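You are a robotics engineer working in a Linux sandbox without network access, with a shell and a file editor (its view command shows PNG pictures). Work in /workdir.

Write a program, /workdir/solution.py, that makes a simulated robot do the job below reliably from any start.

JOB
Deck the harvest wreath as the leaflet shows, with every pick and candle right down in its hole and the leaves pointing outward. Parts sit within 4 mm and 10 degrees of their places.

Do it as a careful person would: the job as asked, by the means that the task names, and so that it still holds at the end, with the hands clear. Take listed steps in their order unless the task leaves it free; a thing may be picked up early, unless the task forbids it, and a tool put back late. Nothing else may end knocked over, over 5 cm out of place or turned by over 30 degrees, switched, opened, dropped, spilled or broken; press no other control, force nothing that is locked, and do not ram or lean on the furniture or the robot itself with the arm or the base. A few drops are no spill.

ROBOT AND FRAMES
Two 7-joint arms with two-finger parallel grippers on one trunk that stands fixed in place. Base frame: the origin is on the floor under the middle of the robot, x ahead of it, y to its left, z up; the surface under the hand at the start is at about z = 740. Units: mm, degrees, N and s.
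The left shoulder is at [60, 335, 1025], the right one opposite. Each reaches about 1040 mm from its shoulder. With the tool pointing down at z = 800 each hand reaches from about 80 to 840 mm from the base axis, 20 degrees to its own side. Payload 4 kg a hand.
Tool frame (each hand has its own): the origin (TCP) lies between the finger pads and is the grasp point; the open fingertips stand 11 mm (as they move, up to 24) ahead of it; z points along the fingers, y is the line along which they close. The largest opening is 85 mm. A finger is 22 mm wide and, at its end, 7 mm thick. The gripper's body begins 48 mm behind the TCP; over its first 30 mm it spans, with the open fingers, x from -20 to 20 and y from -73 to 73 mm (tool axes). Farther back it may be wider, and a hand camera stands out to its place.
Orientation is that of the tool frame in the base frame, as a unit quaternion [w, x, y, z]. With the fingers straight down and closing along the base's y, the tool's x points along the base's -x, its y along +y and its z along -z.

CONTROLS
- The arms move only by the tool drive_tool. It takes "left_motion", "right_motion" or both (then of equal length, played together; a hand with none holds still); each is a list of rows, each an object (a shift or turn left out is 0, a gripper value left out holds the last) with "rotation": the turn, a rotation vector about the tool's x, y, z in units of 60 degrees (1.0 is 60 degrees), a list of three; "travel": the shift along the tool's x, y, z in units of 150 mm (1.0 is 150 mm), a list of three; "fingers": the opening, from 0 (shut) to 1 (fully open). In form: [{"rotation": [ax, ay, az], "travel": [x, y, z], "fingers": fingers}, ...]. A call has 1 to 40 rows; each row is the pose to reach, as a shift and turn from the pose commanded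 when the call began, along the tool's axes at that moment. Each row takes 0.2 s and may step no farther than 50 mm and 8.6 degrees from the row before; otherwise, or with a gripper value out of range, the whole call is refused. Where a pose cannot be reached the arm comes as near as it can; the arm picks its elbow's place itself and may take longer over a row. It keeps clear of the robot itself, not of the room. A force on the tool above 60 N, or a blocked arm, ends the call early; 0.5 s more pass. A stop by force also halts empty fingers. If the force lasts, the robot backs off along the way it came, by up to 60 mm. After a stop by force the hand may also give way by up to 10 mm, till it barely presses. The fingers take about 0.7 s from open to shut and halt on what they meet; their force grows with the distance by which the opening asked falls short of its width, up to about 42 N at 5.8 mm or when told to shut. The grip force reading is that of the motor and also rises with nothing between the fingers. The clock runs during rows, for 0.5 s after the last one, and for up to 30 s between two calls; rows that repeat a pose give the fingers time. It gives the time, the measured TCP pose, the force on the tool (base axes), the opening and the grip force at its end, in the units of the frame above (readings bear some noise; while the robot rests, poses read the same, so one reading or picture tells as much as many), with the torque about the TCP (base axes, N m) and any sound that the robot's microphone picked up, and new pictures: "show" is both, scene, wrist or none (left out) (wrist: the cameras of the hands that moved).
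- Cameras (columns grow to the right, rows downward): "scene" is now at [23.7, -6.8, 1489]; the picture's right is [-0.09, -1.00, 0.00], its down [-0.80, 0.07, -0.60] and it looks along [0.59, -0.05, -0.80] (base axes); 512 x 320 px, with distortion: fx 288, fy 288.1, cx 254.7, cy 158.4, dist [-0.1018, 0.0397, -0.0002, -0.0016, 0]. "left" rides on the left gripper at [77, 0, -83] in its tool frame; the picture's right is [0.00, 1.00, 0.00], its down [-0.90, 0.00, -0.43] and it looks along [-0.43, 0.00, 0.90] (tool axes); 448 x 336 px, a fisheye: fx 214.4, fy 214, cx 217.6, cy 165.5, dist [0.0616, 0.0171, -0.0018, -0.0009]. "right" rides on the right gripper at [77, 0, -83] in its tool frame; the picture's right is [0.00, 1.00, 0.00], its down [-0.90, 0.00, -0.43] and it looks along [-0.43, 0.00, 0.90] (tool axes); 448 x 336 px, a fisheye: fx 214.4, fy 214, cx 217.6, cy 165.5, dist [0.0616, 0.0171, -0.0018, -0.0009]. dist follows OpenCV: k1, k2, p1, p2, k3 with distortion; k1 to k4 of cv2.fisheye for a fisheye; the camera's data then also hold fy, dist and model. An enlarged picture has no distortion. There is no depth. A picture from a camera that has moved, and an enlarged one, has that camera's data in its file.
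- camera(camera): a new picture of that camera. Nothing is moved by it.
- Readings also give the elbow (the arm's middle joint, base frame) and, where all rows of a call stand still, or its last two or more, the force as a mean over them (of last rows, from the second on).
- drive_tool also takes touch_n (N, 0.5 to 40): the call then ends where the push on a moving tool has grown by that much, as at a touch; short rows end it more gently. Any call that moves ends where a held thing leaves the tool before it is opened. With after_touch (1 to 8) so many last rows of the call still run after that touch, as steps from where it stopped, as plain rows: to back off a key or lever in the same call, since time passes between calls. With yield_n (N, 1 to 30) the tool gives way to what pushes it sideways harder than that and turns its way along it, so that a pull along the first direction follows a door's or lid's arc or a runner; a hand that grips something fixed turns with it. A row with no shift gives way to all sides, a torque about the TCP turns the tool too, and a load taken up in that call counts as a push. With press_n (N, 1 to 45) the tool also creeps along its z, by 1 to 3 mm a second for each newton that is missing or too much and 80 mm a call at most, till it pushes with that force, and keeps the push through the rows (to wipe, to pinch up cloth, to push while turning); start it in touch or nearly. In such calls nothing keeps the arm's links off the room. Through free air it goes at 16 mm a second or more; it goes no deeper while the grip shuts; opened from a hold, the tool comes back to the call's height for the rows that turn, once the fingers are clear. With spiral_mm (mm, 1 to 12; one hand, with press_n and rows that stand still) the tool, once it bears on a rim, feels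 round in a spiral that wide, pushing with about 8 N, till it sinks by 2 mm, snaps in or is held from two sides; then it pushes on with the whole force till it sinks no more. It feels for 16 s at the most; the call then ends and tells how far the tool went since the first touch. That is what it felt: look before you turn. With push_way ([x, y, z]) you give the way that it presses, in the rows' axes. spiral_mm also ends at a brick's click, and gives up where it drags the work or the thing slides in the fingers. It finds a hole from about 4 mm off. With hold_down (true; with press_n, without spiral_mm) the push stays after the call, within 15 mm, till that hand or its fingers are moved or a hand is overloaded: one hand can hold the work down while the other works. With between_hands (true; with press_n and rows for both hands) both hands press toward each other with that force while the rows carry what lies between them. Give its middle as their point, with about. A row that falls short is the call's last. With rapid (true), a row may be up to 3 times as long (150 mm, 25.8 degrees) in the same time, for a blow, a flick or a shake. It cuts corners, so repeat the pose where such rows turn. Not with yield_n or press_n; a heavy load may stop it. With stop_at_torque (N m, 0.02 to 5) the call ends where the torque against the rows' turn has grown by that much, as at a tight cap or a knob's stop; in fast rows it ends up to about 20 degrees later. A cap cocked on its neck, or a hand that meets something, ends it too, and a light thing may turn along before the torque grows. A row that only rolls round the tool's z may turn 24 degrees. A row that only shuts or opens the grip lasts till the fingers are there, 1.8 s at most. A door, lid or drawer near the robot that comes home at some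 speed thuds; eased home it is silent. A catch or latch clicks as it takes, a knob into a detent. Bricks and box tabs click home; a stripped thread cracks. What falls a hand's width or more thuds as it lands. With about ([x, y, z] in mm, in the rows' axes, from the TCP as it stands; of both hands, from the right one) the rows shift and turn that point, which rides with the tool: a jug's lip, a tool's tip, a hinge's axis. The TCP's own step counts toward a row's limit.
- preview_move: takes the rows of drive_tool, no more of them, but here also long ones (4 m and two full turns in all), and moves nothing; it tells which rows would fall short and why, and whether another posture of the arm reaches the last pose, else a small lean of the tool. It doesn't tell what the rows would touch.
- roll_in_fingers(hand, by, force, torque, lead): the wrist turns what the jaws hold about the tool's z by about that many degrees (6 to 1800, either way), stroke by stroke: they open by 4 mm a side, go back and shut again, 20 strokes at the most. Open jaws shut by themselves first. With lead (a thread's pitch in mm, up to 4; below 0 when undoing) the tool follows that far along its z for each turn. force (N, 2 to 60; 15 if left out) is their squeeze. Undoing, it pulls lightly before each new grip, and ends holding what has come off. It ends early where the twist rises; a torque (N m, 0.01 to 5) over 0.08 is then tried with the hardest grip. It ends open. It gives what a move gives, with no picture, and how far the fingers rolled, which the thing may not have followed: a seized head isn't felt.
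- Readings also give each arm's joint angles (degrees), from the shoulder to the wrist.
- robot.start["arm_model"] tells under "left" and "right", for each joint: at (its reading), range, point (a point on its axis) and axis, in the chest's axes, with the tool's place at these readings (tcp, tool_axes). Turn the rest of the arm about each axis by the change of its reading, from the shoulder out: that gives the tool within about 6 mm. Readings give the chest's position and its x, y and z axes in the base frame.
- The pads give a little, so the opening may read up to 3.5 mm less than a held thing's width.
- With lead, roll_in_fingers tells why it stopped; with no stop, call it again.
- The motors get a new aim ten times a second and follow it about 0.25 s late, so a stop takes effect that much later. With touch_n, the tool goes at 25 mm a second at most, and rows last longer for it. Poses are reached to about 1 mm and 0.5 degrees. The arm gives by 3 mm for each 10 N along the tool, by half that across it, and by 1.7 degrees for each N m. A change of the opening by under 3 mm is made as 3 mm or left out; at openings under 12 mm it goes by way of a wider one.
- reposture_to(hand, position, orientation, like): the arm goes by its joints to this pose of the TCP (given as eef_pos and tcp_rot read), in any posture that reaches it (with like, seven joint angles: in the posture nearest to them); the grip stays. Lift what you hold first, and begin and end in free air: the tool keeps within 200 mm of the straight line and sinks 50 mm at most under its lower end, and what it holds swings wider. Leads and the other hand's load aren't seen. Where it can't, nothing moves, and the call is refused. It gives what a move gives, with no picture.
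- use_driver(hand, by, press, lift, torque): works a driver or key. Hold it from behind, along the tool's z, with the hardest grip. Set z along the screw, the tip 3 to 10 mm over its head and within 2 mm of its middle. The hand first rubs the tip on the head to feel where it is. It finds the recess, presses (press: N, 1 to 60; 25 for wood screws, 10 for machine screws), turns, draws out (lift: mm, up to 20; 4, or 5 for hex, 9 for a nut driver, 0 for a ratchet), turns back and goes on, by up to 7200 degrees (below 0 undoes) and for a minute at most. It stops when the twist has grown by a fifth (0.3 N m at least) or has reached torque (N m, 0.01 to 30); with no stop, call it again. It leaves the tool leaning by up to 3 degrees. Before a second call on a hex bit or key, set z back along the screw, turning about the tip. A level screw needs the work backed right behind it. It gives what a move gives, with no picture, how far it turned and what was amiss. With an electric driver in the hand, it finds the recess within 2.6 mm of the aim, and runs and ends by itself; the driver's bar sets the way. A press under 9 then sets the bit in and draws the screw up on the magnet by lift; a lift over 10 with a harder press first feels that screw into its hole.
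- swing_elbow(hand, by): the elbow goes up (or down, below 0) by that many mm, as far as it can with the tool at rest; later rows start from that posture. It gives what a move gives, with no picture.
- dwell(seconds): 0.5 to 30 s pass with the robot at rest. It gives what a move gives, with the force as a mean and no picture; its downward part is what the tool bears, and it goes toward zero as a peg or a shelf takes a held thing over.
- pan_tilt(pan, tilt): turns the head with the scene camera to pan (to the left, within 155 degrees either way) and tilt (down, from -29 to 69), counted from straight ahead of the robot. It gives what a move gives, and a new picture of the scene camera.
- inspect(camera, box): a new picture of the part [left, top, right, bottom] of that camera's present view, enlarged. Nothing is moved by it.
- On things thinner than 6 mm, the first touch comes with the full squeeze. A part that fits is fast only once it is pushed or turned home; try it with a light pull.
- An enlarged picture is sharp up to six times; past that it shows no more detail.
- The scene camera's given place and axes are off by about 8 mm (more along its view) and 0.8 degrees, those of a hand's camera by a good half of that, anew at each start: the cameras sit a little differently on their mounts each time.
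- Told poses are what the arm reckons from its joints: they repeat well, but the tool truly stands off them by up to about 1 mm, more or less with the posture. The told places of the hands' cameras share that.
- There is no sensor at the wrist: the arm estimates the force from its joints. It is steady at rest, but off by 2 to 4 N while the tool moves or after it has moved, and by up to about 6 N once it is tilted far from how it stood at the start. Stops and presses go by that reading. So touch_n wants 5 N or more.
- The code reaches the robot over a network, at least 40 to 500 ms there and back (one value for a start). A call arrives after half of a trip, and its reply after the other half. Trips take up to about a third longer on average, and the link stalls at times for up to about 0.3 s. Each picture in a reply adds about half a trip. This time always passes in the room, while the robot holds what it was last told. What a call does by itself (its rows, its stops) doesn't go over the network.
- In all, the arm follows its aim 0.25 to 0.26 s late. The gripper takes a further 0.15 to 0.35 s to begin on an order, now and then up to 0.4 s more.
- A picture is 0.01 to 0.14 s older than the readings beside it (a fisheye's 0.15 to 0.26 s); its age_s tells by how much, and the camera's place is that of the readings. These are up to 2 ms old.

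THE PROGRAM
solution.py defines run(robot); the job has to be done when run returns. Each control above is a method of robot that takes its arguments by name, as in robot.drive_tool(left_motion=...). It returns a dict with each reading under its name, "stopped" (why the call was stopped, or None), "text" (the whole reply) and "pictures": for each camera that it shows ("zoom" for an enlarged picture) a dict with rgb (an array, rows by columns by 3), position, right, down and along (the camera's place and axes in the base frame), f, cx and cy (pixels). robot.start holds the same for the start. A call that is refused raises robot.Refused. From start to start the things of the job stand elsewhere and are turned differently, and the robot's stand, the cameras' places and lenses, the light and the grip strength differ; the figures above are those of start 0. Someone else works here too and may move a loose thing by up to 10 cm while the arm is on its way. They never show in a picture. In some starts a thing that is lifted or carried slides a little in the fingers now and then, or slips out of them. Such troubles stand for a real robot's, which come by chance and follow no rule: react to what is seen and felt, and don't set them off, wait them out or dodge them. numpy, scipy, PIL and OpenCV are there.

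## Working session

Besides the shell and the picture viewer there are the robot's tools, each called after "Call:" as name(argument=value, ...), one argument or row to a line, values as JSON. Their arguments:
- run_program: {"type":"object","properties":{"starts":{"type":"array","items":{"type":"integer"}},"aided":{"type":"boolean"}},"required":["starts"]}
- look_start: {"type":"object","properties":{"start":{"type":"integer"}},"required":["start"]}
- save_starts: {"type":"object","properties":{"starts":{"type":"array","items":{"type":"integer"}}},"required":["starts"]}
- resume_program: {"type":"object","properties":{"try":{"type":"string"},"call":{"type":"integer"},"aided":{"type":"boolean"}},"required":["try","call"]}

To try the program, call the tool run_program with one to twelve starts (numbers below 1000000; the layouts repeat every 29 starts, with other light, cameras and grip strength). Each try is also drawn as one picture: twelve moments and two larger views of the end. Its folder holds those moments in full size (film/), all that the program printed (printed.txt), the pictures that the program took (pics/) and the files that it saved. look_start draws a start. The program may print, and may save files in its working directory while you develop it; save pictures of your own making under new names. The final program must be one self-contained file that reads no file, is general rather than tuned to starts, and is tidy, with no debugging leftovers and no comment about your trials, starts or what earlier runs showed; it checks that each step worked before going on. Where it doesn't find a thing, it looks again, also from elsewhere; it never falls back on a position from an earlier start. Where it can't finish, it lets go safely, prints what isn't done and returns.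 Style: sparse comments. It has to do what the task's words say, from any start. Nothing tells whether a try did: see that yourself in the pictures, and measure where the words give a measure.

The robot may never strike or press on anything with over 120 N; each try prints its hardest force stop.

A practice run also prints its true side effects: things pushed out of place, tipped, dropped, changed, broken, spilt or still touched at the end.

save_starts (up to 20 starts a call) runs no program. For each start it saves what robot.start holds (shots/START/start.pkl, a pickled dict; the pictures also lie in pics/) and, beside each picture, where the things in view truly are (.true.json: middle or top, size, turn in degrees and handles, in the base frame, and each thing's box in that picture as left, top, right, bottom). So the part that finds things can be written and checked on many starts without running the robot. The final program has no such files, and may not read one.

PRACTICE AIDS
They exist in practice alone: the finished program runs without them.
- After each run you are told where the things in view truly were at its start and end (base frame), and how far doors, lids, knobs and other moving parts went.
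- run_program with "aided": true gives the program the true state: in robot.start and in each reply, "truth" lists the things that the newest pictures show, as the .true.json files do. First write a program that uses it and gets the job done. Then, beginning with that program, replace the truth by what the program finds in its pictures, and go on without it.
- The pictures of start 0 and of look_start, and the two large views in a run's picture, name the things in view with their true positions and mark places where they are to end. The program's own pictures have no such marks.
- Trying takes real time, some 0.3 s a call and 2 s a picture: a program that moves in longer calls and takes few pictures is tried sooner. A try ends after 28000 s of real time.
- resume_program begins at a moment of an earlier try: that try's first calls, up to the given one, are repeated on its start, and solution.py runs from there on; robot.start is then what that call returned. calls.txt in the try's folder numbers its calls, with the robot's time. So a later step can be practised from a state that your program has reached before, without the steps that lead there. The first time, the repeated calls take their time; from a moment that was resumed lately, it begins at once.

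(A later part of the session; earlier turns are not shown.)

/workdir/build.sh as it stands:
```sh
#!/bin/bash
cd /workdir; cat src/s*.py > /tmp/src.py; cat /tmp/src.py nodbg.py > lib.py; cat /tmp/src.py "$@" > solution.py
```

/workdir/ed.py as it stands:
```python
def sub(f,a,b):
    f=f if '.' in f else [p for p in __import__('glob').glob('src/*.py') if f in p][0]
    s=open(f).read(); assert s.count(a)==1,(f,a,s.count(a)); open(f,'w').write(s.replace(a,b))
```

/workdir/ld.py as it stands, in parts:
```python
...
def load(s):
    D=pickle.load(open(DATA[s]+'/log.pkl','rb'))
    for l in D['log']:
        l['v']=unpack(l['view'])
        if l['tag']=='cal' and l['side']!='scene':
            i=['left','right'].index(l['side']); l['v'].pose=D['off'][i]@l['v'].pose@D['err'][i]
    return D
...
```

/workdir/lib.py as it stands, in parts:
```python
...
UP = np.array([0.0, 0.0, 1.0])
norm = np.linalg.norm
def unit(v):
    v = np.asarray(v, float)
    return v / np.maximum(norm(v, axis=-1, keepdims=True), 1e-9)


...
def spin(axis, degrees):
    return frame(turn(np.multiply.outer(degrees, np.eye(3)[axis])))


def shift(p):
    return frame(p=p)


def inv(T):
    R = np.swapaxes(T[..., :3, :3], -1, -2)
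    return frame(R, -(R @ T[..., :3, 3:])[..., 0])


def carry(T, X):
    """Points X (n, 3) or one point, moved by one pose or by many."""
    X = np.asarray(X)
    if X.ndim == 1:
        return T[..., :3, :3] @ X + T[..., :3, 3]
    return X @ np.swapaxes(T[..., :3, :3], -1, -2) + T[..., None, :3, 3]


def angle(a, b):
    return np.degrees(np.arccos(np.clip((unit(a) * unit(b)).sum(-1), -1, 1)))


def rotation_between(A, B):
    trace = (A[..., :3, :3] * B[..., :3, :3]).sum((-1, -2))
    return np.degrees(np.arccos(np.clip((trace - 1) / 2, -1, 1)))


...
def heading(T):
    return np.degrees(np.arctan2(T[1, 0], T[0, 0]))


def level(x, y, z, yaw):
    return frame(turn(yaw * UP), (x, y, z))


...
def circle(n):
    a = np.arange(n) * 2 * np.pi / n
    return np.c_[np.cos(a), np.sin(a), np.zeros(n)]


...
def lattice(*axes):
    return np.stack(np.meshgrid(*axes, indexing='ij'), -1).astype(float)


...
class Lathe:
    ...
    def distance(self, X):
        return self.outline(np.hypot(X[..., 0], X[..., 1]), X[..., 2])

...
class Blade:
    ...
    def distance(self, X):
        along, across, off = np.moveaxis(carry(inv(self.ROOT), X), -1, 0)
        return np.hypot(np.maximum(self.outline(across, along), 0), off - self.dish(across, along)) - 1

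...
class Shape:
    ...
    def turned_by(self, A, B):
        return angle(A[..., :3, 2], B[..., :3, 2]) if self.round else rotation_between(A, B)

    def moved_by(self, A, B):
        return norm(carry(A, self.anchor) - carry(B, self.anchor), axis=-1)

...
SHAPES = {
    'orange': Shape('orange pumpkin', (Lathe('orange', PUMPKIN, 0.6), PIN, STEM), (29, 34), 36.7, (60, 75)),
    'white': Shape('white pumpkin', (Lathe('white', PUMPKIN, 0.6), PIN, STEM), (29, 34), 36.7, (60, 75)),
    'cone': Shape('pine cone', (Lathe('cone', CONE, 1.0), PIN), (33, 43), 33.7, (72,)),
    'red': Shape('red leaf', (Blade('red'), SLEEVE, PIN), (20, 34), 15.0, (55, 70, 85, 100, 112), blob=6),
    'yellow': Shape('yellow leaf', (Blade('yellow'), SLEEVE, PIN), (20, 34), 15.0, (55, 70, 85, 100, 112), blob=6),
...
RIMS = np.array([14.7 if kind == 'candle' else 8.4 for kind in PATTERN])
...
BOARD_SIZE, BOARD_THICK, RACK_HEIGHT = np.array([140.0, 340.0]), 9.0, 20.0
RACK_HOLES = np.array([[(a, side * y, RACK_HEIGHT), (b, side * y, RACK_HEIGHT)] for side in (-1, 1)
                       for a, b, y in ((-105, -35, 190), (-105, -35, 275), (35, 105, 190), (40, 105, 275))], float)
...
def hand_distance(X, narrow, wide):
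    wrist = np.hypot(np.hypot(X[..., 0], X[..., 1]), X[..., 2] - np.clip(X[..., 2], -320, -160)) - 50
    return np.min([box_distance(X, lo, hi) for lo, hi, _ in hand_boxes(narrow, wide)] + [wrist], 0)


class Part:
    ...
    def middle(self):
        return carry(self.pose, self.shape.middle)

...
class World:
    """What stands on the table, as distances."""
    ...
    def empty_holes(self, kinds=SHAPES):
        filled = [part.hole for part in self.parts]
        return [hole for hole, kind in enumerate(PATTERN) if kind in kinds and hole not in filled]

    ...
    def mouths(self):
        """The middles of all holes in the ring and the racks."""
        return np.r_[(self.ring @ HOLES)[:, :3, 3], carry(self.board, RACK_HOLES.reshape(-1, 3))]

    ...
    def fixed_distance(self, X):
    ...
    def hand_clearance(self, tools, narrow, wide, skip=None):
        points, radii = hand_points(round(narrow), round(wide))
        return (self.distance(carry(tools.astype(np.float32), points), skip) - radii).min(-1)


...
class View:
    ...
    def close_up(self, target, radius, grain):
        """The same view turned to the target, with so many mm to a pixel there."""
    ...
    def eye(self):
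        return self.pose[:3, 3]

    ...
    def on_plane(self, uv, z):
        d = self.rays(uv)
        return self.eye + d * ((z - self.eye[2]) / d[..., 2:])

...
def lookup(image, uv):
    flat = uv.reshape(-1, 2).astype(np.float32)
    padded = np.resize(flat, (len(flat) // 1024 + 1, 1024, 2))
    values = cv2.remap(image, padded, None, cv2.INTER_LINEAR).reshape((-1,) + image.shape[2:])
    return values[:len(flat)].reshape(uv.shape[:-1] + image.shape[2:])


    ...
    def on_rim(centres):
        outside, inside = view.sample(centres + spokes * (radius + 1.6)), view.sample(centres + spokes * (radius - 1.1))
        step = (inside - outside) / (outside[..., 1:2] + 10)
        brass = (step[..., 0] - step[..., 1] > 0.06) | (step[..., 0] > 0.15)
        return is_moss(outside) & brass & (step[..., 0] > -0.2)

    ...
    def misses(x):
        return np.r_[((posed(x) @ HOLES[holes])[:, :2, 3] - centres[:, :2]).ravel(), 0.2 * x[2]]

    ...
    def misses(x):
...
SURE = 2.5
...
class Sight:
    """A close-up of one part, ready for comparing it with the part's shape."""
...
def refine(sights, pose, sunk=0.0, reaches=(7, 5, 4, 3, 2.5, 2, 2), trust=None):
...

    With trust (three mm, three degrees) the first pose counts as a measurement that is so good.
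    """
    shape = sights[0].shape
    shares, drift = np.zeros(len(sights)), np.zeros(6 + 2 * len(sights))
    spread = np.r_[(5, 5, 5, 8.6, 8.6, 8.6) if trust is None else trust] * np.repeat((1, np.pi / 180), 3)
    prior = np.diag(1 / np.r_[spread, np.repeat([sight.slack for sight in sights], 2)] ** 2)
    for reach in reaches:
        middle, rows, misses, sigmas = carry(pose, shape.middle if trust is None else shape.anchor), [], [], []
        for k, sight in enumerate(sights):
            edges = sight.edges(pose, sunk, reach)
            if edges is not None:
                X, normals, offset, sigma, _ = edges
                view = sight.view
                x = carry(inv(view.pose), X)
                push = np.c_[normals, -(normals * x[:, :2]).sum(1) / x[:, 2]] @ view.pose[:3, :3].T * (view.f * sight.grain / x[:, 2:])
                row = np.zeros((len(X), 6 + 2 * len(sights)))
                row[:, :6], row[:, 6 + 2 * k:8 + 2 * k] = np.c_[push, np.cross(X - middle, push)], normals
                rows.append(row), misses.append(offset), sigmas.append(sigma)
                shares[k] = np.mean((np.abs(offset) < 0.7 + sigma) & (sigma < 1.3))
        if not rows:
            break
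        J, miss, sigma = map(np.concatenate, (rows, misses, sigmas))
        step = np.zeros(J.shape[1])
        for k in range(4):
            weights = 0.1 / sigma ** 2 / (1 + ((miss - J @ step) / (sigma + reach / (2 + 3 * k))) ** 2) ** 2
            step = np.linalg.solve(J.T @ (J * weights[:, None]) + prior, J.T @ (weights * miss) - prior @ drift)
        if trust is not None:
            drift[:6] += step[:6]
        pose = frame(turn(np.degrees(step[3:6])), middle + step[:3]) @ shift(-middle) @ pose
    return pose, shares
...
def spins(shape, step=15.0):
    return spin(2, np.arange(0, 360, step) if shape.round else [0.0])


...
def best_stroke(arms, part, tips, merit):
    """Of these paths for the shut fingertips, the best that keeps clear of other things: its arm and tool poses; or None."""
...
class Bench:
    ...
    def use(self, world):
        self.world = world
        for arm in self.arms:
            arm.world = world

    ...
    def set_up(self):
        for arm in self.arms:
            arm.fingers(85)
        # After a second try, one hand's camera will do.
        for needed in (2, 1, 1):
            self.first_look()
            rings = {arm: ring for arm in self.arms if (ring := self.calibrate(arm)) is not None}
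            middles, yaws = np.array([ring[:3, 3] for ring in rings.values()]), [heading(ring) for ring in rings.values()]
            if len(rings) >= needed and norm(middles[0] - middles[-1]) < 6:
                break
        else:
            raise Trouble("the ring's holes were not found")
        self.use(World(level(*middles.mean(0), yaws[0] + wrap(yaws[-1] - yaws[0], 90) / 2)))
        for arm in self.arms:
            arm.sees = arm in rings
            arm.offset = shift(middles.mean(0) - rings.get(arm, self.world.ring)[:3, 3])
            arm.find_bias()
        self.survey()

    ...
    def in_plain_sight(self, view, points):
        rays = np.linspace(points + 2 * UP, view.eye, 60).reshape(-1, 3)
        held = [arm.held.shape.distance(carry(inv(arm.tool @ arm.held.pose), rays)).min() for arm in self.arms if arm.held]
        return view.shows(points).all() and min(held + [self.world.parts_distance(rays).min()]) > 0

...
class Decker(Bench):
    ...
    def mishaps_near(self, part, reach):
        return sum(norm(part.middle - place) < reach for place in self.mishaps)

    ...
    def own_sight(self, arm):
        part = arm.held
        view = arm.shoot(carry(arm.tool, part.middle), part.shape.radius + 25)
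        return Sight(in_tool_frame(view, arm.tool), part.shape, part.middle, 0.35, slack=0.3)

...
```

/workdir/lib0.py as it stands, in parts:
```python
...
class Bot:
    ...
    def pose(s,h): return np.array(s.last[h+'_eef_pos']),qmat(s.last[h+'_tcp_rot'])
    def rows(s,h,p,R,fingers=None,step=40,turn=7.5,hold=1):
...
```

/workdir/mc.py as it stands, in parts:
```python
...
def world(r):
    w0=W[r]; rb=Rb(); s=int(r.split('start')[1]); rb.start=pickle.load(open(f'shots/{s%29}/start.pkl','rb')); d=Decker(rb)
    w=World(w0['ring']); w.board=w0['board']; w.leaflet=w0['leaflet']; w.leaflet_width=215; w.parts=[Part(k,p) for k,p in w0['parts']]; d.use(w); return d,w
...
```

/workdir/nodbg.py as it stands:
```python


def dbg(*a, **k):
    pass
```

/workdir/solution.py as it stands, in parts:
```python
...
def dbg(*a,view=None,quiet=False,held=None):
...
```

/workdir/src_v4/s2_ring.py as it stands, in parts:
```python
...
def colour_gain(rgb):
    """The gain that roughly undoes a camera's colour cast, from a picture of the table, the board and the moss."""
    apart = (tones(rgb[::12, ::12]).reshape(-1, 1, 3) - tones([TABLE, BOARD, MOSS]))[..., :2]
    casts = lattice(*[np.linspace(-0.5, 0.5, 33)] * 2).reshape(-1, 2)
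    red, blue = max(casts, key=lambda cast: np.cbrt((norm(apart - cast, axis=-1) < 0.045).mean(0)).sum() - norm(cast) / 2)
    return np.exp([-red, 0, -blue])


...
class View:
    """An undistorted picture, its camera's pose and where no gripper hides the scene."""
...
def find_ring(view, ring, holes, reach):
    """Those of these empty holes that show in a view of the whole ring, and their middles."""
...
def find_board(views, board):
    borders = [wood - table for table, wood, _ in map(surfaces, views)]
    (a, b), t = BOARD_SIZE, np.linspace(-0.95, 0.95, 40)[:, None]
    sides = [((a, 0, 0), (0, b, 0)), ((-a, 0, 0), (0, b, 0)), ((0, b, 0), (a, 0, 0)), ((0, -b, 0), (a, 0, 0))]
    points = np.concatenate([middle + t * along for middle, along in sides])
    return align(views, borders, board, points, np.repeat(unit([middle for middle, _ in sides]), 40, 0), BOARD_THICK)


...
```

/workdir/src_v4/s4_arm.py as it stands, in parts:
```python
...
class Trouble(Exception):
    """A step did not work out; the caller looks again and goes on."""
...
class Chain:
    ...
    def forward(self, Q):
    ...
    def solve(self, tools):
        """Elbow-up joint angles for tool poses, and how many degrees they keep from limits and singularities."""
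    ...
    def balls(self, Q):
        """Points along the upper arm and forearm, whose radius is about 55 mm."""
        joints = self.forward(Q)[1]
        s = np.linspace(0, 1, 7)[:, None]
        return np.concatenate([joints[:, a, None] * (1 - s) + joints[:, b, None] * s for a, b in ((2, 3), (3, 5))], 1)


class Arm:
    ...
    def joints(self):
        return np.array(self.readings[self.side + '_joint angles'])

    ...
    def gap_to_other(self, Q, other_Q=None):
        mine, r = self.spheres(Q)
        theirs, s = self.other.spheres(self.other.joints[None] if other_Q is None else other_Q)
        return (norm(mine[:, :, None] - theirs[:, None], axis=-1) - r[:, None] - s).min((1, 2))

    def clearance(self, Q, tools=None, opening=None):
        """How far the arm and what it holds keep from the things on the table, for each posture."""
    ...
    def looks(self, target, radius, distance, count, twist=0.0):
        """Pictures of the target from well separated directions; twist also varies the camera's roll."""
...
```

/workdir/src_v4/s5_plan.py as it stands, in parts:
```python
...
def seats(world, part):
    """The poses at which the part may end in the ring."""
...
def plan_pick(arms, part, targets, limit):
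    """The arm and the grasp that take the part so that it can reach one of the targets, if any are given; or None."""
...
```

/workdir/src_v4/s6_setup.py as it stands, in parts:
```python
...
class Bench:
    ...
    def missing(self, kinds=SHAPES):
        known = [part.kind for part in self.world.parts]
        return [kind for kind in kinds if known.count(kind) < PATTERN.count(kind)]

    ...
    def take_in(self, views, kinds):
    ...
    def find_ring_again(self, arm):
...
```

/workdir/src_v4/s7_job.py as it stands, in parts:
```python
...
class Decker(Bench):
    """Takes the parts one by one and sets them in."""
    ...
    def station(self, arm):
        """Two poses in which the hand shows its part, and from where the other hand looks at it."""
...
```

View /workdir/v/a.png

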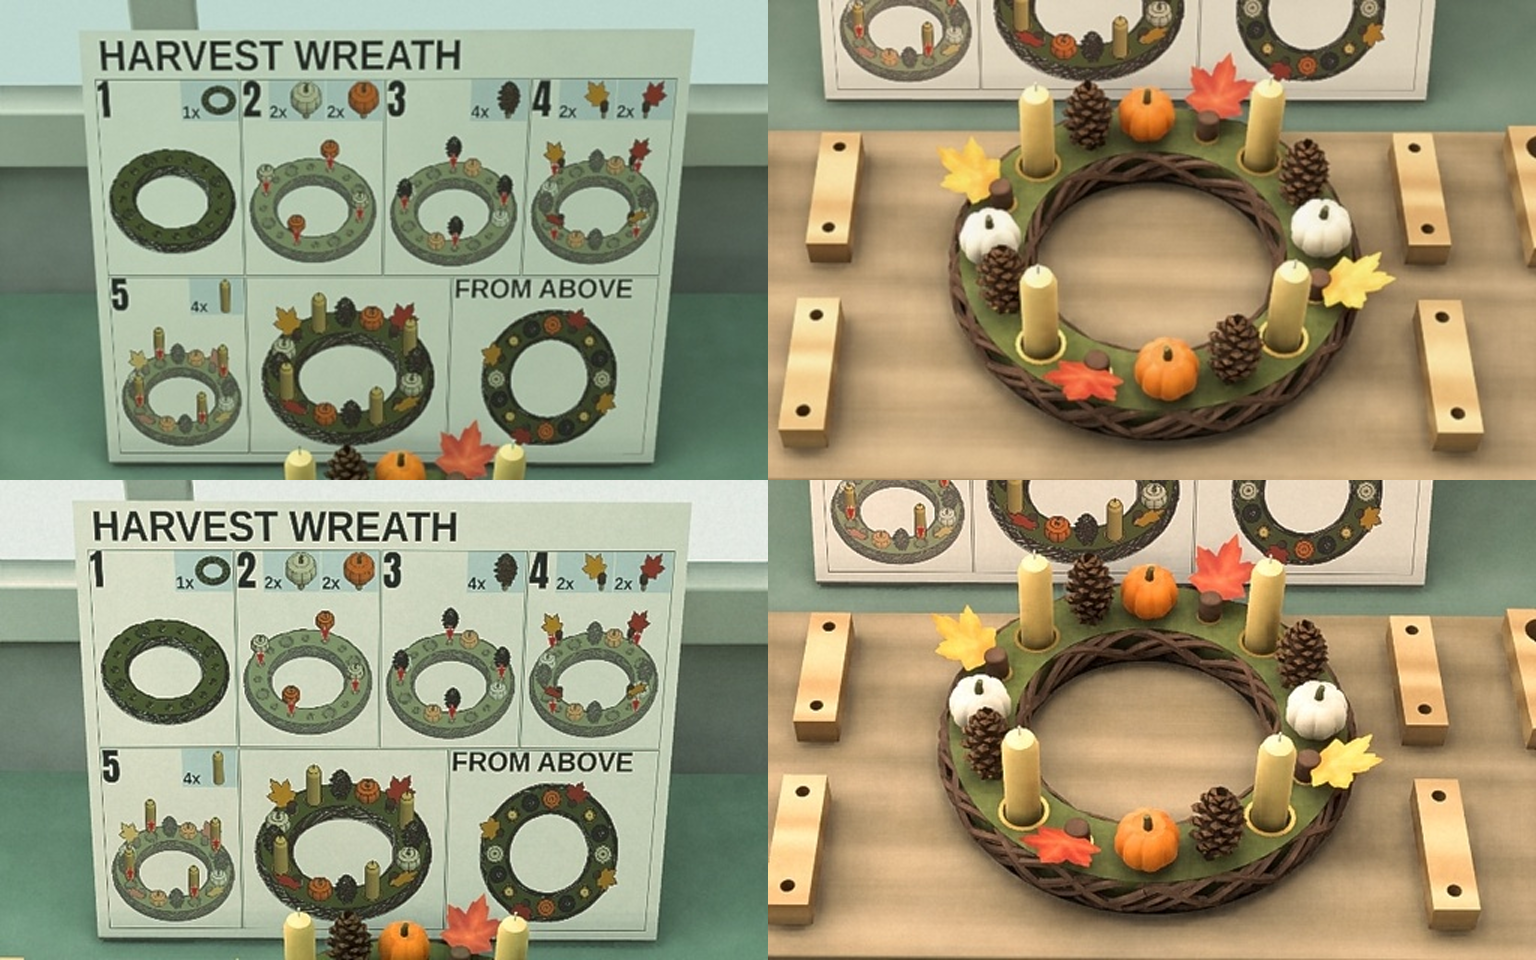

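```bash
cd /workdir && cat > final.py <<'EOF'
import glob,re,ast,collections
parts=[open(f).read().strip('\n') for f in sorted(glob.glob('src/s*.py'))]
s='\n\n\n'.join(parts)+'\n'
s=''.join(l for l in s.splitlines(True) if 'dbg(' not in l)
open('solution.py','w').write(s)
t=ast.parse(s)
loads=collections.Counter(n.id for n in ast.walk(t) if isinstance(n,ast.Name) and isinstance(n.ctx,ast.Load))
attrs=collections.Counter(n.attr for n in ast.walk(t) if isinstance(n,ast.Attribute) and isinstance(n.ctx,ast.Load))
for n in ast.walk(t):
    if isinstance(n,(ast.FunctionDef,ast.ClassDef)) and not loads[n.name] and not attrs[n.name] and not n.name.startswith('__'): print('unused def',n.name)
    if isinstance(n,ast.Attribute) and isinstance(n.ctx,ast.Store) and not attrs[n.attr]: print('unused attr',n.attr,n.lineno)
    if isinstance(n,ast.alias) and not loads[n.asname or n.name]: print('unused import',n.name)
    if isinstance(n,ast.FunctionDef):
        used={x.id for x in ast.walk(n) if isinstance(x,ast.Name) and isinstance(x.ctx,ast.Load)}
        for x in ast.walk(n):
            if isinstance(x,ast.Name) and isinstance(x.ctx,ast.Store) and x.id not in used and x.id!='_': print('unused local',n.name,x.id,x.lineno)
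        for a in n.args.args:
            if a.arg not in used and a.arg not in('self','cls'): print('unused arg',n.name,a.arg)
for n in t.body:
    if isinstance(n,ast.Assign):
        for x in ast.walk(n):
            if isinstance(x,ast.Name) and isinstance(x.ctx,ast.Store) and not loads[x.id] and x.id!='_': print('unused global',x.id)
import builtins
defined={n.id for n in ast.walk(t) if isinstance(n,ast.Name) and isinstance(n.ctx,ast.Store)}|{n.name for n in ast.walk(t) if isinstance(n,(ast.FunctionDef,ast.ClassDef,ast.ExceptHandler))}|{a.arg for a in ast.walk(t) if isinstance(a,ast.arg)}|{a.asname or a.name for a in ast.walk(t) if isinstance(a,ast.alias)}|set(dir(builtins))
print('undefined',set(loads)-defined)
L=s.splitlines(); print(len(L),'lines;',sum(len(l)>130 for l in L),'over 130;',sum(len(l)>120 for l in L),'over 120; max',max(map(len,L)))
for i,l in enumerate(L):
    if len(l)>130: print(i+1,len(l),l.strip()[:70])
EOF
python final.py; grep -n "#" solution.py
```

```text
undefined set()
1952 lines; 8 over 130; 44 over 120; max 138
611 132 masks = (red < -0.04) & (blue > -0.3), (red > 0.06) & (red < 0.3) & (b
790 135 push = np.c_[normals, -(normals * x[:, :2]).sum(1) / x[:, 2]] @ view.p
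827 138 vote[shown] += np.log(lookup(cv2.GaussianBlur((odds > 0.3).astype(np.f
911 133 evidence = np.mean([sight.evidence(pose, sunk) for sight in sights]) /
961 135 ease = np.radians(((self.REST - Q) * (0.2, 0.2, 0.2, 0, 0.06, 0, 0) - 
1124 131 room = np.minimum(self.world.hand_clearance(tools, opening, opening), 
1253 132 G = spin(2, twist) @ shift(np.outer(height, UP)) @ spin(1, lean) @ shi
1303 136 cost = cost + (tilt / 32) ** 2 + (np.maximum(stretch - 0.93, 0) / 0.04
12:# ---------------------------------------------------------------- geometry
236:# The leaflet's view from above, clockwise from the far hole, and its steps.
240:# The ring's frame is the middle of its top face; each hole's x points outward.
245:# The board's frame is the middle of its top face.
316:        # Till the leaflet has been seen, the whole strip behind the board is kept clear.
420:# ---------------------------------------------------------------- pictures, ring and board
656:# ---------------------------------------------------------------- parts in pictures
658:# Each material from its shadow to its highlight, and how far it strays in redness and blueness.
756:                # A hole's rim has nearly the colour of the wax.
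915:# ---------------------------------------------------------------- arms
1236:# ---------------------------------------------------------------- planning
1455:# ---------------------------------------------------------------- finding things
1523:        # After a second try, one hand's camera will do.
1635:# ---------------------------------------------------------------- the job
```

```bash
cd /workdir && grep -n '.\{121,\}' src/*.py | grep -v "dbg(" | sed 's/^src\///; s/_[a-z]*.py//'
```

```text
s1:24:    return Rotation.from_rotvec(np.reshape(degrees, (-1, 3)), degrees=True).as_matrix().reshape(np.shape(degrees) + (3,))
s1:132:        self.table = (cv2.distanceTransform(1 - inside, cv2.DIST_L2, 0) - cv2.distanceTransform(inside, cv2.DIST_L2, 0)) / 4
s1:249:RACKS = [(a - (edge, edge, RACK_HEIGHT), b + (edge, edge, 0)) for (a, b), edge in zip(RACK_HOLES, (13.3, 13.3, 13.3, 20.5) * 2)]
s2:20:    red, blue = max(casts, key=lambda cast: np.cbrt((norm(apart - cast, axis=-1) < 0.045).mean(0)).sum() - norm(cast) / 2)
s2:76:        return unit(np.concatenate([(uv - self.centre) / self.f, np.ones(uv.shape[:-1] + (1,))], -1) @ self.pose[:3, :3].T)
s2:126:    centre = tries[cv2.GaussianBlur(on_rim(tries).sum(1).astype(np.float32).reshape(len(steps), -1), (0, 0), 0.8).argmax(), 0]
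s2:192:    masks = (red < -0.04) & (blue > -0.3), (red > 0.06) & (red < 0.3) & (blue < -0.2), (red > -0.02) & (blue > -0.2) & (light > 4.8)
s3:12:    'wax': ([(95, 70, 33), (163, 128, 67), (213, 176, 100), (250, 228, 145), (255, 254, 205), (255, 255, 232)], (0.04, 0.06)),
s3:55:        self.view, self.shape, self.grain, self.slack = view.close_up(middle, shape.radius + 22, grain), shape, grain, slack
s3:103:                keep &= (norm(self.view.on_plane(lines[:, 12], collar[2]) - collar, axis=1) > 16) | (P[:, 2] > collar[2] + 50)
s3:113:            doubt = np.sqrt(np.maximum(weights @ s ** 2 - offset ** 2, 0)) + 9 * np.maximum(np.abs(offset) - 0.8 * reach, 0)
s3:114:            found.append((P[keep], normals[keep], offset, np.hypot(doubt, self.shape.pieces[i].rough), np.full(len(offset), i)))
s3:135:                push = np.c_[normals, -(normals * x[:, :2]).sum(1) / x[:, 2]] @ view.pose[:3, :3].T * (view.f * sight.grain / x[:, 2:])
s3:162:    X = carry(world.board, lattice(np.arange(-480, 300, 5), np.arange(-640, 640, 5), np.arange(-6, 76, 5))).astype(np.float32)
s3:172:            vote[shown] += np.log(lookup(cv2.GaussianBlur((odds > 0.3).astype(np.float32), (0, 0), SHAPES[kind].blob * scale), uv) + 0.03)
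s3:236:    poses = poses[world.fixed_distance(carry(poses, shape.surface[::9]).reshape(-1, 3)).reshape(len(poses), -1).min(1) > -11]
s3:256:    evidence = np.mean([sight.evidence(pose, sunk) for sight in sights]) / SURE + 400 * shares.mean() - 25 * astray - 8 * astray ** 2
s4:43:            lean = unit(np.cross(T[:, :3, 2], tools[:, :3, 2])) * np.radians(angle(T[:, :3, 2], tools[:, :3, 2]))[:, None]
s4:47:            ease = np.radians(((self.REST - Q) * (0.2, 0.2, 0.2, 0, 0.06, 0, 0) - pushed * (0.4, 0.4, 0.4, 0, 0.4, 0.6, 0)) * (i < 37))
s4:49:            step = ease + (J.swapaxes(1, 2) @ np.linalg.solve(J @ J.swapaxes(1, 2) + 2e-3 * np.eye(6), wanted[..., None]))[..., 0]
s4:53:        roll = np.arctan2((np.cross(T[:, :3, 0], tools[:, :3, 0]) * axes[:, 6]).sum(1), (T[:, :3, 0] * tools[:, :3, 0]).sum(1))
s4:144:        """Drives the tool along the way that it takes in a straight joint move between two postures, easing in and out."""
s4:153:        steps = np.maximum(norm(np.diff(tools[:, :3, 3], axis=0), axis=1) / 36, rotation_between(tools[1:], tools[:-1]) / 6.5)
s4:197:        hand = np.array([(0, 28, 0, 36), (0, -28, 0, 36), (0, 42, -55, 44), (0, -42, -55, 44), (0, 0, -110, 58), (72, 0, -95, 34),
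s4:200:        return np.concatenate([carry(self.chain.forward(Q)[0], hand[:, :3]), balls], 1), np.r_[hand[:, 3], [58] * balls.shape[1]]
s4:211:        room = np.minimum(self.world.hand_clearance(tools, opening, opening), self.world.distance(self.chain.balls(Q)).min(1) - 58)
s4:304:                cost -= np.min([np.minimum(angle(sights, sights[i]), 45) + twist * np.minimum(np.abs(Q[:, 6] - Q[i, 6]), 90)
s5:17:    twist, height, lean, aside, depth, flip = lattice(twists, heights, range(0, 360, 10), asides, depths, flips).reshape(-1, 6).T
s5:18:    G = spin(2, twist) @ shift(np.outer(height, UP)) @ spin(1, lean) @ shift(np.c_[aside, 0 * aside, depth - reach]) @ spin(2, flip)
s5:26:        room = np.minimum(room, hand_distance(carry(inv(G), shape.pieces[0].surface), shape.width, shape.width + 14).min(1))
s5:68:        cost = cost + (tilt / 32) ** 2 + (np.maximum(stretch - 0.93, 0) / 0.04) ** 2 + np.maximum(-arm.sign * position[..., 1], 0) / 150
s5:120:             if all(other.shape.distance(carry(inv(other.pose) @ pose, part.shape.surface)).min() > -2 for other in loose)]
s5:183:    """Of these paths for the shut fingertips, the best that keeps clear of other things: its arm and tool poses; or None."""
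s5:212:    tips = shift(np.outer(radius, (1, 0, 0)) + 44 * UP) @ spin(2, yaw) @ spin(1, tilt) @ spin(2, flip - yaw) @ spin(1, 180.0)
s5:217:    return best_stroke(arms, part, seat @ spin(2, arcs) @ tips[:, None], np.where((touch > 4) & (clear > 0), -tilt / 8, -np.inf))
s6:73:            middles, yaws = np.array([ring[:3, 3] for ring in rings.values()]), [heading(ring) for ring in rings.values()]
s6:156:        held = [arm.held.shape.distance(carry(inv(arm.tool @ arm.held.pose), rays)).min() for arm in self.arms if arm.held]
s6:162:        shown = [hole for hole in world.empty_holes() if self.in_plain_sight(view, world.mouths()[hole] + RIMS[hole] * circle(8))]
s7:27:        return pose if share > needed and shape.moved_by(pose, part.pose) < 3.5 and shape.turned_by(pose, part.pose) < 8 else None
s7:71:        if share < 0.75 * part.quality or part.shape.moved_by(pose, part.pose) > 1.8 or part.shape.turned_by(pose, part.pose) > 6:
s7:84:        best = np.argmax(np.minimum(slack, 25) + 2 * np.minimum(other.clearance(Q), 25) - down / 2 - np.abs(roll) / 10 + yaw / 20)
s7:99:        sights = [Sight(view, shape, part.middle, 0.4, slack=0.7) for view in views] + ([self.own_sight(arm)] if arm.sees else [])
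s7:106:        pose, shares = max(fits, key=lambda fit: sum(sight.evidence(fit[0], 0) for sight in sights) + 1500 * fit[1].mean())
s7:177:        part = min(loose, key=lambda part: (self.mishaps_near(part, 30), -np.sign(part.middle[1]) * self.last.sign, part.tilt))
```

```bash
cd /workdir && ./build.sh && cp lib.py lib_old.py && cat > rewrap.py <<'EOF'
import glob,textwrap
R={
('s1',24):'''rotations = Rotation.from_rotvec(np.reshape(degrees, (-1, 3)), degrees=True)
return rotations.as_matrix().reshape(np.shape(degrees) + (3,))''',
('s1',132):'''outward, inward = (cv2.distanceTransform(mask, cv2.DIST_L2, 0) for mask in (1 - inside, inside))
self.table = (outward - inward) / 4''',
('s1',249):'''RACKS = [(a - (edge, edge, RACK_HEIGHT), b + (edge, edge, 0))
         for (a, b), edge in zip(RACK_HOLES, (13.3, 13.3, 13.3, 20.5) * 2)]''',
('s2',20):'''shares = np.array([(norm(apart - cast, axis=-1) < 0.045).mean(0) for cast in casts])
red, blue = casts[np.argmax(np.cbrt(shares).sum(1) - norm(casts, axis=1) / 2)]''',
('s2',76):'''local = np.concatenate([(uv - self.centre) / self.f, np.ones(uv.shape[:-1] + (1,))], -1)
return unit(local @ self.pose[:3, :3].T)''',
('s2',126):'''votes = on_rim(tries).sum(1).astype(np.float32).reshape(len(steps), -1)
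centre = tries[cv2.GaussianBlur(votes, (0, 0), 0.8).argmax(), 0]''',
('s2',192):'''masks = ((red < -0.04) & (blue > -0.3),
         (red > 0.06) & (red < 0.3) & (blue < -0.2),
         (red > -0.02) & (blue > -0.2) & (light > 4.8))''',
('s3',12):''''wax': ([(95, 70, 33), (163, 128, 67), (213, 176, 100), (250, 228, 145), (255, 254, 205), (255, 255, 232)],
        (0.04, 0.06)),''',
('s3',55):'''self.view = view.close_up(middle, shape.radius + 22, grain)
self.shape, self.grain, self.slack = shape, grain, slack''',
('s3',103):'''off_rim = norm(self.view.on_plane(lines[:, 12], collar[2]) - collar, axis=1) > 16
keep &= off_rim | (P[:, 2] > collar[2] + 50)''',
('s3',113):'''scatter = np.sqrt(np.maximum(weights @ s ** 2 - offset ** 2, 0))
doubt = np.hypot(scatter + 9 * np.maximum(np.abs(offset) - 0.8 * reach, 0), self.shape.pieces[i].rough)''',
('s3',114):'''found.append((P[keep], normals[keep], offset, doubt))''',
('s3',135):'''push = np.c_[normals, -(normals * x[:, :2]).sum(1) / x[:, 2]] @ view.pose[:3, :3].T
push *= view.f * sight.grain / x[:, 2:]''',
('s3',162):'''grid = lattice(np.arange(-480, 300, 5), np.arange(-640, 640, 5), np.arange(-6, 76, 5))
X = carry(world.board, grid).astype(np.float32)''',
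('s3',172):'''blobs = cv2.GaussianBlur((odds > 0.3).astype(np.float32), (0, 0), SHAPES[kind].blob * scale)
vote[shown] += np.log(lookup(blobs, uv) + 0.03)''',
('s3',236):'''gaps = world.fixed_distance(carry(poses, shape.surface[::9]).reshape(-1, 3))
poses = poses[gaps.reshape(len(poses), -1).min(1) > -11]''',
('s3',256):'''colours = np.mean([sight.evidence(pose, sunk) for sight in sights]) / SURE
evidence = colours + 400 * shares.mean() - 25 * astray - 8 * astray ** 2''',
('s4',43):'''now, wanted = T[:, :3, 2], tools[:, :3, 2]
lean = unit(np.cross(now, wanted)) * np.radians(angle(now, wanted))[:, None]''',
('s4',47):'''ease = (self.REST - Q) * (0.2, 0.2, 0.2, 0, 0.06, 0, 0) - pushed * (0.4, 0.4, 0.4, 0, 0.4, 0.6, 0)
ease = np.radians(ease) * (i < 37)''',
('s4',48):'''damped = J @ J.swapaxes(1, 2) + 2e-3 * np.eye(6)''',
('s4',49):'''step = ease + (J.swapaxes(1, 2) @ np.linalg.solve(damped, error[..., None] - J @ ease[..., None]))[..., 0]''',
('s4',53):'''now, wanted = T[:, :3, 0], tools[:, :3, 0]
roll = np.arctan2((np.cross(now, wanted) * axes[:, 6]).sum(1), (now * wanted).sum(1))''',
('s4',144):'''"""Drives the tool along its way in a straight joint move between two postures, easing in and out."""''',
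('s4',153):'''strides = norm(np.diff(tools[:, :3, 3], axis=0), axis=1)
steps = np.maximum(strides / 36, rotation_between(tools[1:], tools[:-1]) / 6.5)''',
('s4',197):'''hand = np.array([(0, 28, 0, 36), (0, -28, 0, 36), (0, 42, -55, 44), (0, -42, -55, 44), (0, 0, -110, 58),''',
('s4',198):'''(72, 0, -95, 34), (45, 0, -160, 58), (0, 0, -210, 55), (0, 0, -260, 55)], float)''',
('s4',200):'''centres = np.concatenate([carry(self.chain.forward(Q)[0], hand[:, :3]), balls], 1)
return centres, np.r_[hand[:, 3], [58] * balls.shape[1]]''',
('s4',211):'''room = np.minimum(self.world.hand_clearance(tools, opening, opening),
                  self.world.distance(self.chain.balls(Q)).min(1) - 58)''',
('s4',304):'''rolls = np.minimum(np.abs(Q[:, 6] - Q[taken, 6:]), 90)
cost -= (np.minimum(angle(sights, sights[taken, None]), 45) + twist * rolls).min(0)''',
('s4',305):None,
('s5',17):'''choices = lattice(twists, heights, range(0, 360, 10), asides, depths, flips)
twist, height, lean, aside, depth, flip = choices.reshape(-1, 6).T''',
('s5',18):'''G = spin(2, twist) @ shift(np.outer(height, UP)) @ spin(1, lean)
G = G @ shift(np.c_[aside, 0 * aside, depth - reach]) @ spin(2, flip)''',
('s5',26):'''blade = carry(inv(G), shape.pieces[0].surface)
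room = np.minimum(room, hand_distance(blade, shape.width, shape.width + 14).min(1))''',
('s5',68):'''across = np.maximum(-arm.sign * position[..., 1], 0)
cost = cost + (tilt / 32) ** 2 + (np.maximum(stretch - 0.93, 0) / 0.04) ** 2 + across / 150''',
('s5',119):'''poses = [shift(UP) @ pose @ spins(part.shape) for pose in poses if all(''',
('s5',120):'''\bother.shape.distance(carry(inv(other.pose) @ pose, part.shape.surface)).min() > -2 for other in loose)]''',
('s5',183):'''"""The arm and tool poses for the best of these fingertip paths that keeps clear of other things, or None."""''',
('s5',212):'''tips = shift(np.outer(radius, (1, 0, 0)) + 44 * UP) @ spin(2, yaw) @ spin(1, tilt)
tips = tips @ spin(2, flip - yaw) @ spin(1, 180.0)''',
('s5',217):'''merit = np.where((touch > 4) & (clear > 0), -tilt / 8, -np.inf)
return best_stroke(arms, part, seat @ spin(2, arcs) @ tips[:, None], merit)''',
('s6',73):'''middles = np.array([ring[:3, 3] for ring in rings.values()])''',
('s6',156):'''held = [arm.held.shape.distance(carry(inv(arm.tool @ arm.held.pose), rays)).min()
        for arm in self.arms if arm.held]''',
('s6',162):'''shown = [hole for hole in world.empty_holes()
         if self.in_plain_sight(view, world.mouths()[hole] + RIMS[hole] * circle(8))]''',
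('s7',27):'''near = shape.moved_by(pose, part.pose) < 3.5 and shape.turned_by(pose, part.pose) < 8
return pose if near and share > needed else None''',
('s7',71):'''moved = part.shape.moved_by(pose, part.pose) > 1.8 or part.shape.turned_by(pose, part.pose) > 6
if moved or share < 0.75 * part.quality:''',
('s7',84):'''room = np.minimum(slack, 25) + 2 * np.minimum(other.clearance(Q), 25)
best = np.argmax(room - down / 2 - np.abs(roll) / 10 + yaw / 20)''',
('s7',99):'''sights = [Sight(view, shape, part.middle, 0.4, slack=0.7) for view in views]
if arm.sees:
    sights.append(self.own_sight(arm))''',
('s7',106):'''pose, shares = max(fits, key=lambda fit: sum(s.evidence(fit[0], 0) for s in sights) + 1500 * fit[1].mean())''',
('s7',177):'''part = min(loose, key=lambda p: (self.mishaps_near(p, 30), -np.sign(p.middle[1]) * self.last.sign, p.tilt))''',
}
for f in glob.glob('src/s*.py'):
    k=f[4:6]; L=open(f).read().split('\n'); out=[]
    for i,l in enumerate(L,1):
        if (k,i) in R:
            new=R[k,i]
            if new is None: continue
            ind=l[:len(l)-len(l.lstrip())]
            if new[0]=='\b': ind,new=' '*8,new[1:]
            out+= [ind+x for x in new.split('\n')]
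        else: out.append(l)
    open(f,'w').write('\n'.join(out))
from ed import sub
sub('s3','X, normals, offset, sigma, _ = edges','X, normals, offset, sigma = edges')
sub('s3','''                rows.append(row), misses.append(offset), sigmas.append(sigma)
''','''                found.append((row, offset, sigma))
''')
sub('s3','''        middle, rows, misses, sigmas = carry(pose, shape.middle if trust is None else shape.anchor), [], [], []''','''        middle, found = carry(pose, shape.middle if trust is None else shape.anchor), []''')
sub('s3','''        if not rows:
            break
        J, miss, sigma = map(np.concatenate, (rows, misses, sigmas))''','''        if not found:
            break
        J, miss, sigma = map(np.concatenate, zip(*found))''')
sub('s6','''        self.use(World(level(*middles.mean(0)''','''        yaws = [heading(ring) for ring in rings.values()]
        self.use(World(level(*middles.mean(0)''')
EOF
python rewrap.py; python final.py; grep -n '.\{121,\}' solution.py | cut -c1-80; diff <(cat src_v4/s4_arm.py) src/s4_arm.py | head -70; ./build.sh
```

```text
undefined set()
1989 lines; 0 over 130; 0 over 120; max 120
43c43,44
<             lean = unit(np.cross(T[:, :3, 2], tools[:, :3, 2])) * np.radians(angle(T[:, :3, 2], tools[:, :3, 2]))[:, None]
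---
>             now, wanted = T[:, :3, 2], tools[:, :3, 2]
>             lean = unit(np.cross(now, wanted)) * np.radians(angle(now, wanted))[:, None]
47,49c48,51
<             ease = np.radians(((self.REST - Q) * (0.2, 0.2, 0.2, 0, 0.06, 0, 0) - pushed * (0.4, 0.4, 0.4, 0, 0.4, 0.6, 0)) * (i < 37))
<             wanted = error - (J @ ease[..., None])[..., 0]
<             step = ease + (J.swapaxes(1, 2) @ np.linalg.solve(J @ J.swapaxes(1, 2) + 2e-3 * np.eye(6), wanted[..., None]))[..., 0]
---
>             ease = (self.REST - Q) * (0.2, 0.2, 0.2, 0, 0.06, 0, 0) - pushed * (0.4, 0.4, 0.4, 0, 0.4, 0.6, 0)
>             ease = np.radians(ease) * (i < 37)
>             damped = J @ J.swapaxes(1, 2) + 2e-3 * np.eye(6)
>             step = ease + (J.swapaxes(1, 2) @ np.linalg.solve(damped, error[..., None] - J @ ease[..., None]))[..., 0]
53c55,56
<         roll = np.arctan2((np.cross(T[:, :3, 0], tools[:, :3, 0]) * axes[:, 6]).sum(1), (T[:, :3, 0] * tools[:, :3, 0]).sum(1))
---
>         now, wanted = T[:, :3, 0], tools[:, :3, 0]
>         roll = np.arctan2((np.cross(now, wanted) * axes[:, 6]).sum(1), (now * wanted).sum(1))
144c147
<         """Drives the tool along the way that it takes in a straight joint move between two postures, easing in and out."""
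---
>         """Drives the tool along its way in a straight joint move between two postures, easing in and out."""
153c156,157
<         steps = np.maximum(norm(np.diff(tools[:, :3, 3], axis=0), axis=1) / 36, rotation_between(tools[1:], tools[:-1]) / 6.5)
---
>         strides = norm(np.diff(tools[:, :3, 3], axis=0), axis=1)
>         steps = np.maximum(strides / 36, rotation_between(tools[1:], tools[:-1]) / 6.5)
197,198c201,202
<         hand = np.array([(0, 28, 0, 36), (0, -28, 0, 36), (0, 42, -55, 44), (0, -42, -55, 44), (0, 0, -110, 58), (72, 0, -95, 34),
<                          (45, 0, -160, 58), (0, 0, -210, 55), (0, 0, -260, 55)], float)
---
>         hand = np.array([(0, 28, 0, 36), (0, -28, 0, 36), (0, 42, -55, 44), (0, -42, -55, 44), (0, 0, -110, 58),
>                          (72, 0, -95, 34), (45, 0, -160, 58), (0, 0, -210, 55), (0, 0, -260, 55)], float)
200c204,205
<         return np.concatenate([carry(self.chain.forward(Q)[0], hand[:, :3]), balls], 1), np.r_[hand[:, 3], [58] * balls.shape[1]]
---
>         centres = np.concatenate([carry(self.chain.forward(Q)[0], hand[:, :3]), balls], 1)
>         return centres, np.r_[hand[:, 3], [58] * balls.shape[1]]
211c216,217
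<         room = np.minimum(self.world.hand_clearance(tools, opening, opening), self.world.distance(self.chain.balls(Q)).min(1) - 58)
---
>         room = np.minimum(self.world.hand_clearance(tools, opening, opening),
>                           self.world.distance(self.chain.balls(Q)).min(1) - 58)
304,305c310,311
<                 cost -= np.min([np.minimum(angle(sights, sights[i]), 45) + twist * np.minimum(np.abs(Q[:, 6] - Q[i, 6]), 90)
<                                 for i in taken], 0)
---
>                 rolls = np.minimum(np.abs(Q[:, 6] - Q[taken, 6:]), 90)
>                 cost -= (np.minimum(angle(sights, sights[taken, None]), 45) + twist * rolls).min(0)
```

```bash
cd /workdir && python - <<'EOF'
from ed import sub
sub('s7','''            self.find_ring_again(arm)
            views = list(arm.looks(world.ring[:3, 3] + 20 * UP, 165, 310, 3))
        for part in seated:
''','''            self.find_ring_again(arm)
            views = list(arm.looks(world.ring[:3, 3] + 20 * UP, 165, 310, 3))
        if not views:
            raise Trouble('the wreath could not be looked at')
        for part in seated:
''')
sub('s7',"shares.mean() if views else 0.0","shares.mean()")
EOF
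./build.sh; cat > t14.py <<'EOF'
import sys,importlib,pickle,numpy as np,cv2
res=[]
L=pickle.load(open('runs/028_start194/log.pkl','rb'))
for name in('lib_old','lib'):
    m=importlib.import_module(name)
    class Rb: pass
    rb=Rb(); rb.start=pickle.load(open('shots/194/start.pkl','rb')); d=m.Decker(rb); w0=L['w0']
    w=m.World(w0['ring']); w.board=w0['board']; w.leaflet=w0['leaflet']; w.leaflet_width=215; d.use(w); d.examine=lambda p:None
    un=lambda x:m.View(cv2.imdecode(x['jpg'],1).astype(np.float32),x['f'],x['centre'],x['pose'],cv2.imdecode(x['open'],0))
    views=[un(e['view']) for e in L['log'] if e['tag']=='survey']
    d.take_in(views,d.missing()); r=[np.array([p.pose for p in w.parts]),np.array([p.evidence for p in w.parts])]
    r.append(m.find_board(views,w.board)); r.append(m.colour_gain(views[0].rgb*(1.2,1,0.9))); r.append(m.find_ring(un(L['log'][0]['view']),w.ring,range(16),110)[1])
    for p in w.parts[::3]:
        pl=m.plan_pick(d.arms,p,m.seats(w,p),30); r.append(pl[1] if pl else np.zeros(1))
    a=d.arms[0]; got=[]; a.travel=lambda T:got.append(T); a.shoot=lambda *x:None; list(a.looks(w.ring[:3,3],145,300,5,twist=0.3)); r.append(np.array(got))
    r.append(np.array(d.station(a)[1])); r.append(a.gap_to_other(a.joints[None]))
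    res.append(r)
print([float(np.abs(a-b).max().round(6)) for a,b in zip(*res)])
EOF
export OMP_NUM_THREADS=1; python t14.py; python final.py; ls runs/012*/ | head -12; ls runs/012_start*/pics | sed 's/^[0-9]*//' | sort | uniq -c | sort -rn | head; ls runs/012*/film | head -5
```

```text
[0.0, 0.0, 0.0, 0.0, 0.0, 0.0, 0.0, 0.0, 0.0, 0.0, 0.0, 0.0, 0.0, 0.0]
undefined set()
1991 lines; 0 over 130; 0 over 120; max 120
runs/012_start29/:
calls.txt
dbg.txt
end.jpg
film
film.png
leaflet.jpg
log.pkl
pics
printed.txt
solution.py

    855 _zoom.png
    855 _zoom.json
      4 _scene.png
      4 _scene.json
      4 _right.png
      4 _right.json
      4 _left.png
      4 _left.json
      3 
      1 runs/012_start51/pics:
runs/012_start29/film:
00_0s.png
01_38s.png
02_68s.png
03_109s.png
```

```bash
cd /workdir && rm -rf src_v5; cp -r src src_v5; cp solution.py final_v5.py; md5sum solution.py
```

```text
8dca378999f855df784e6147aa7635c8  solution.py
```

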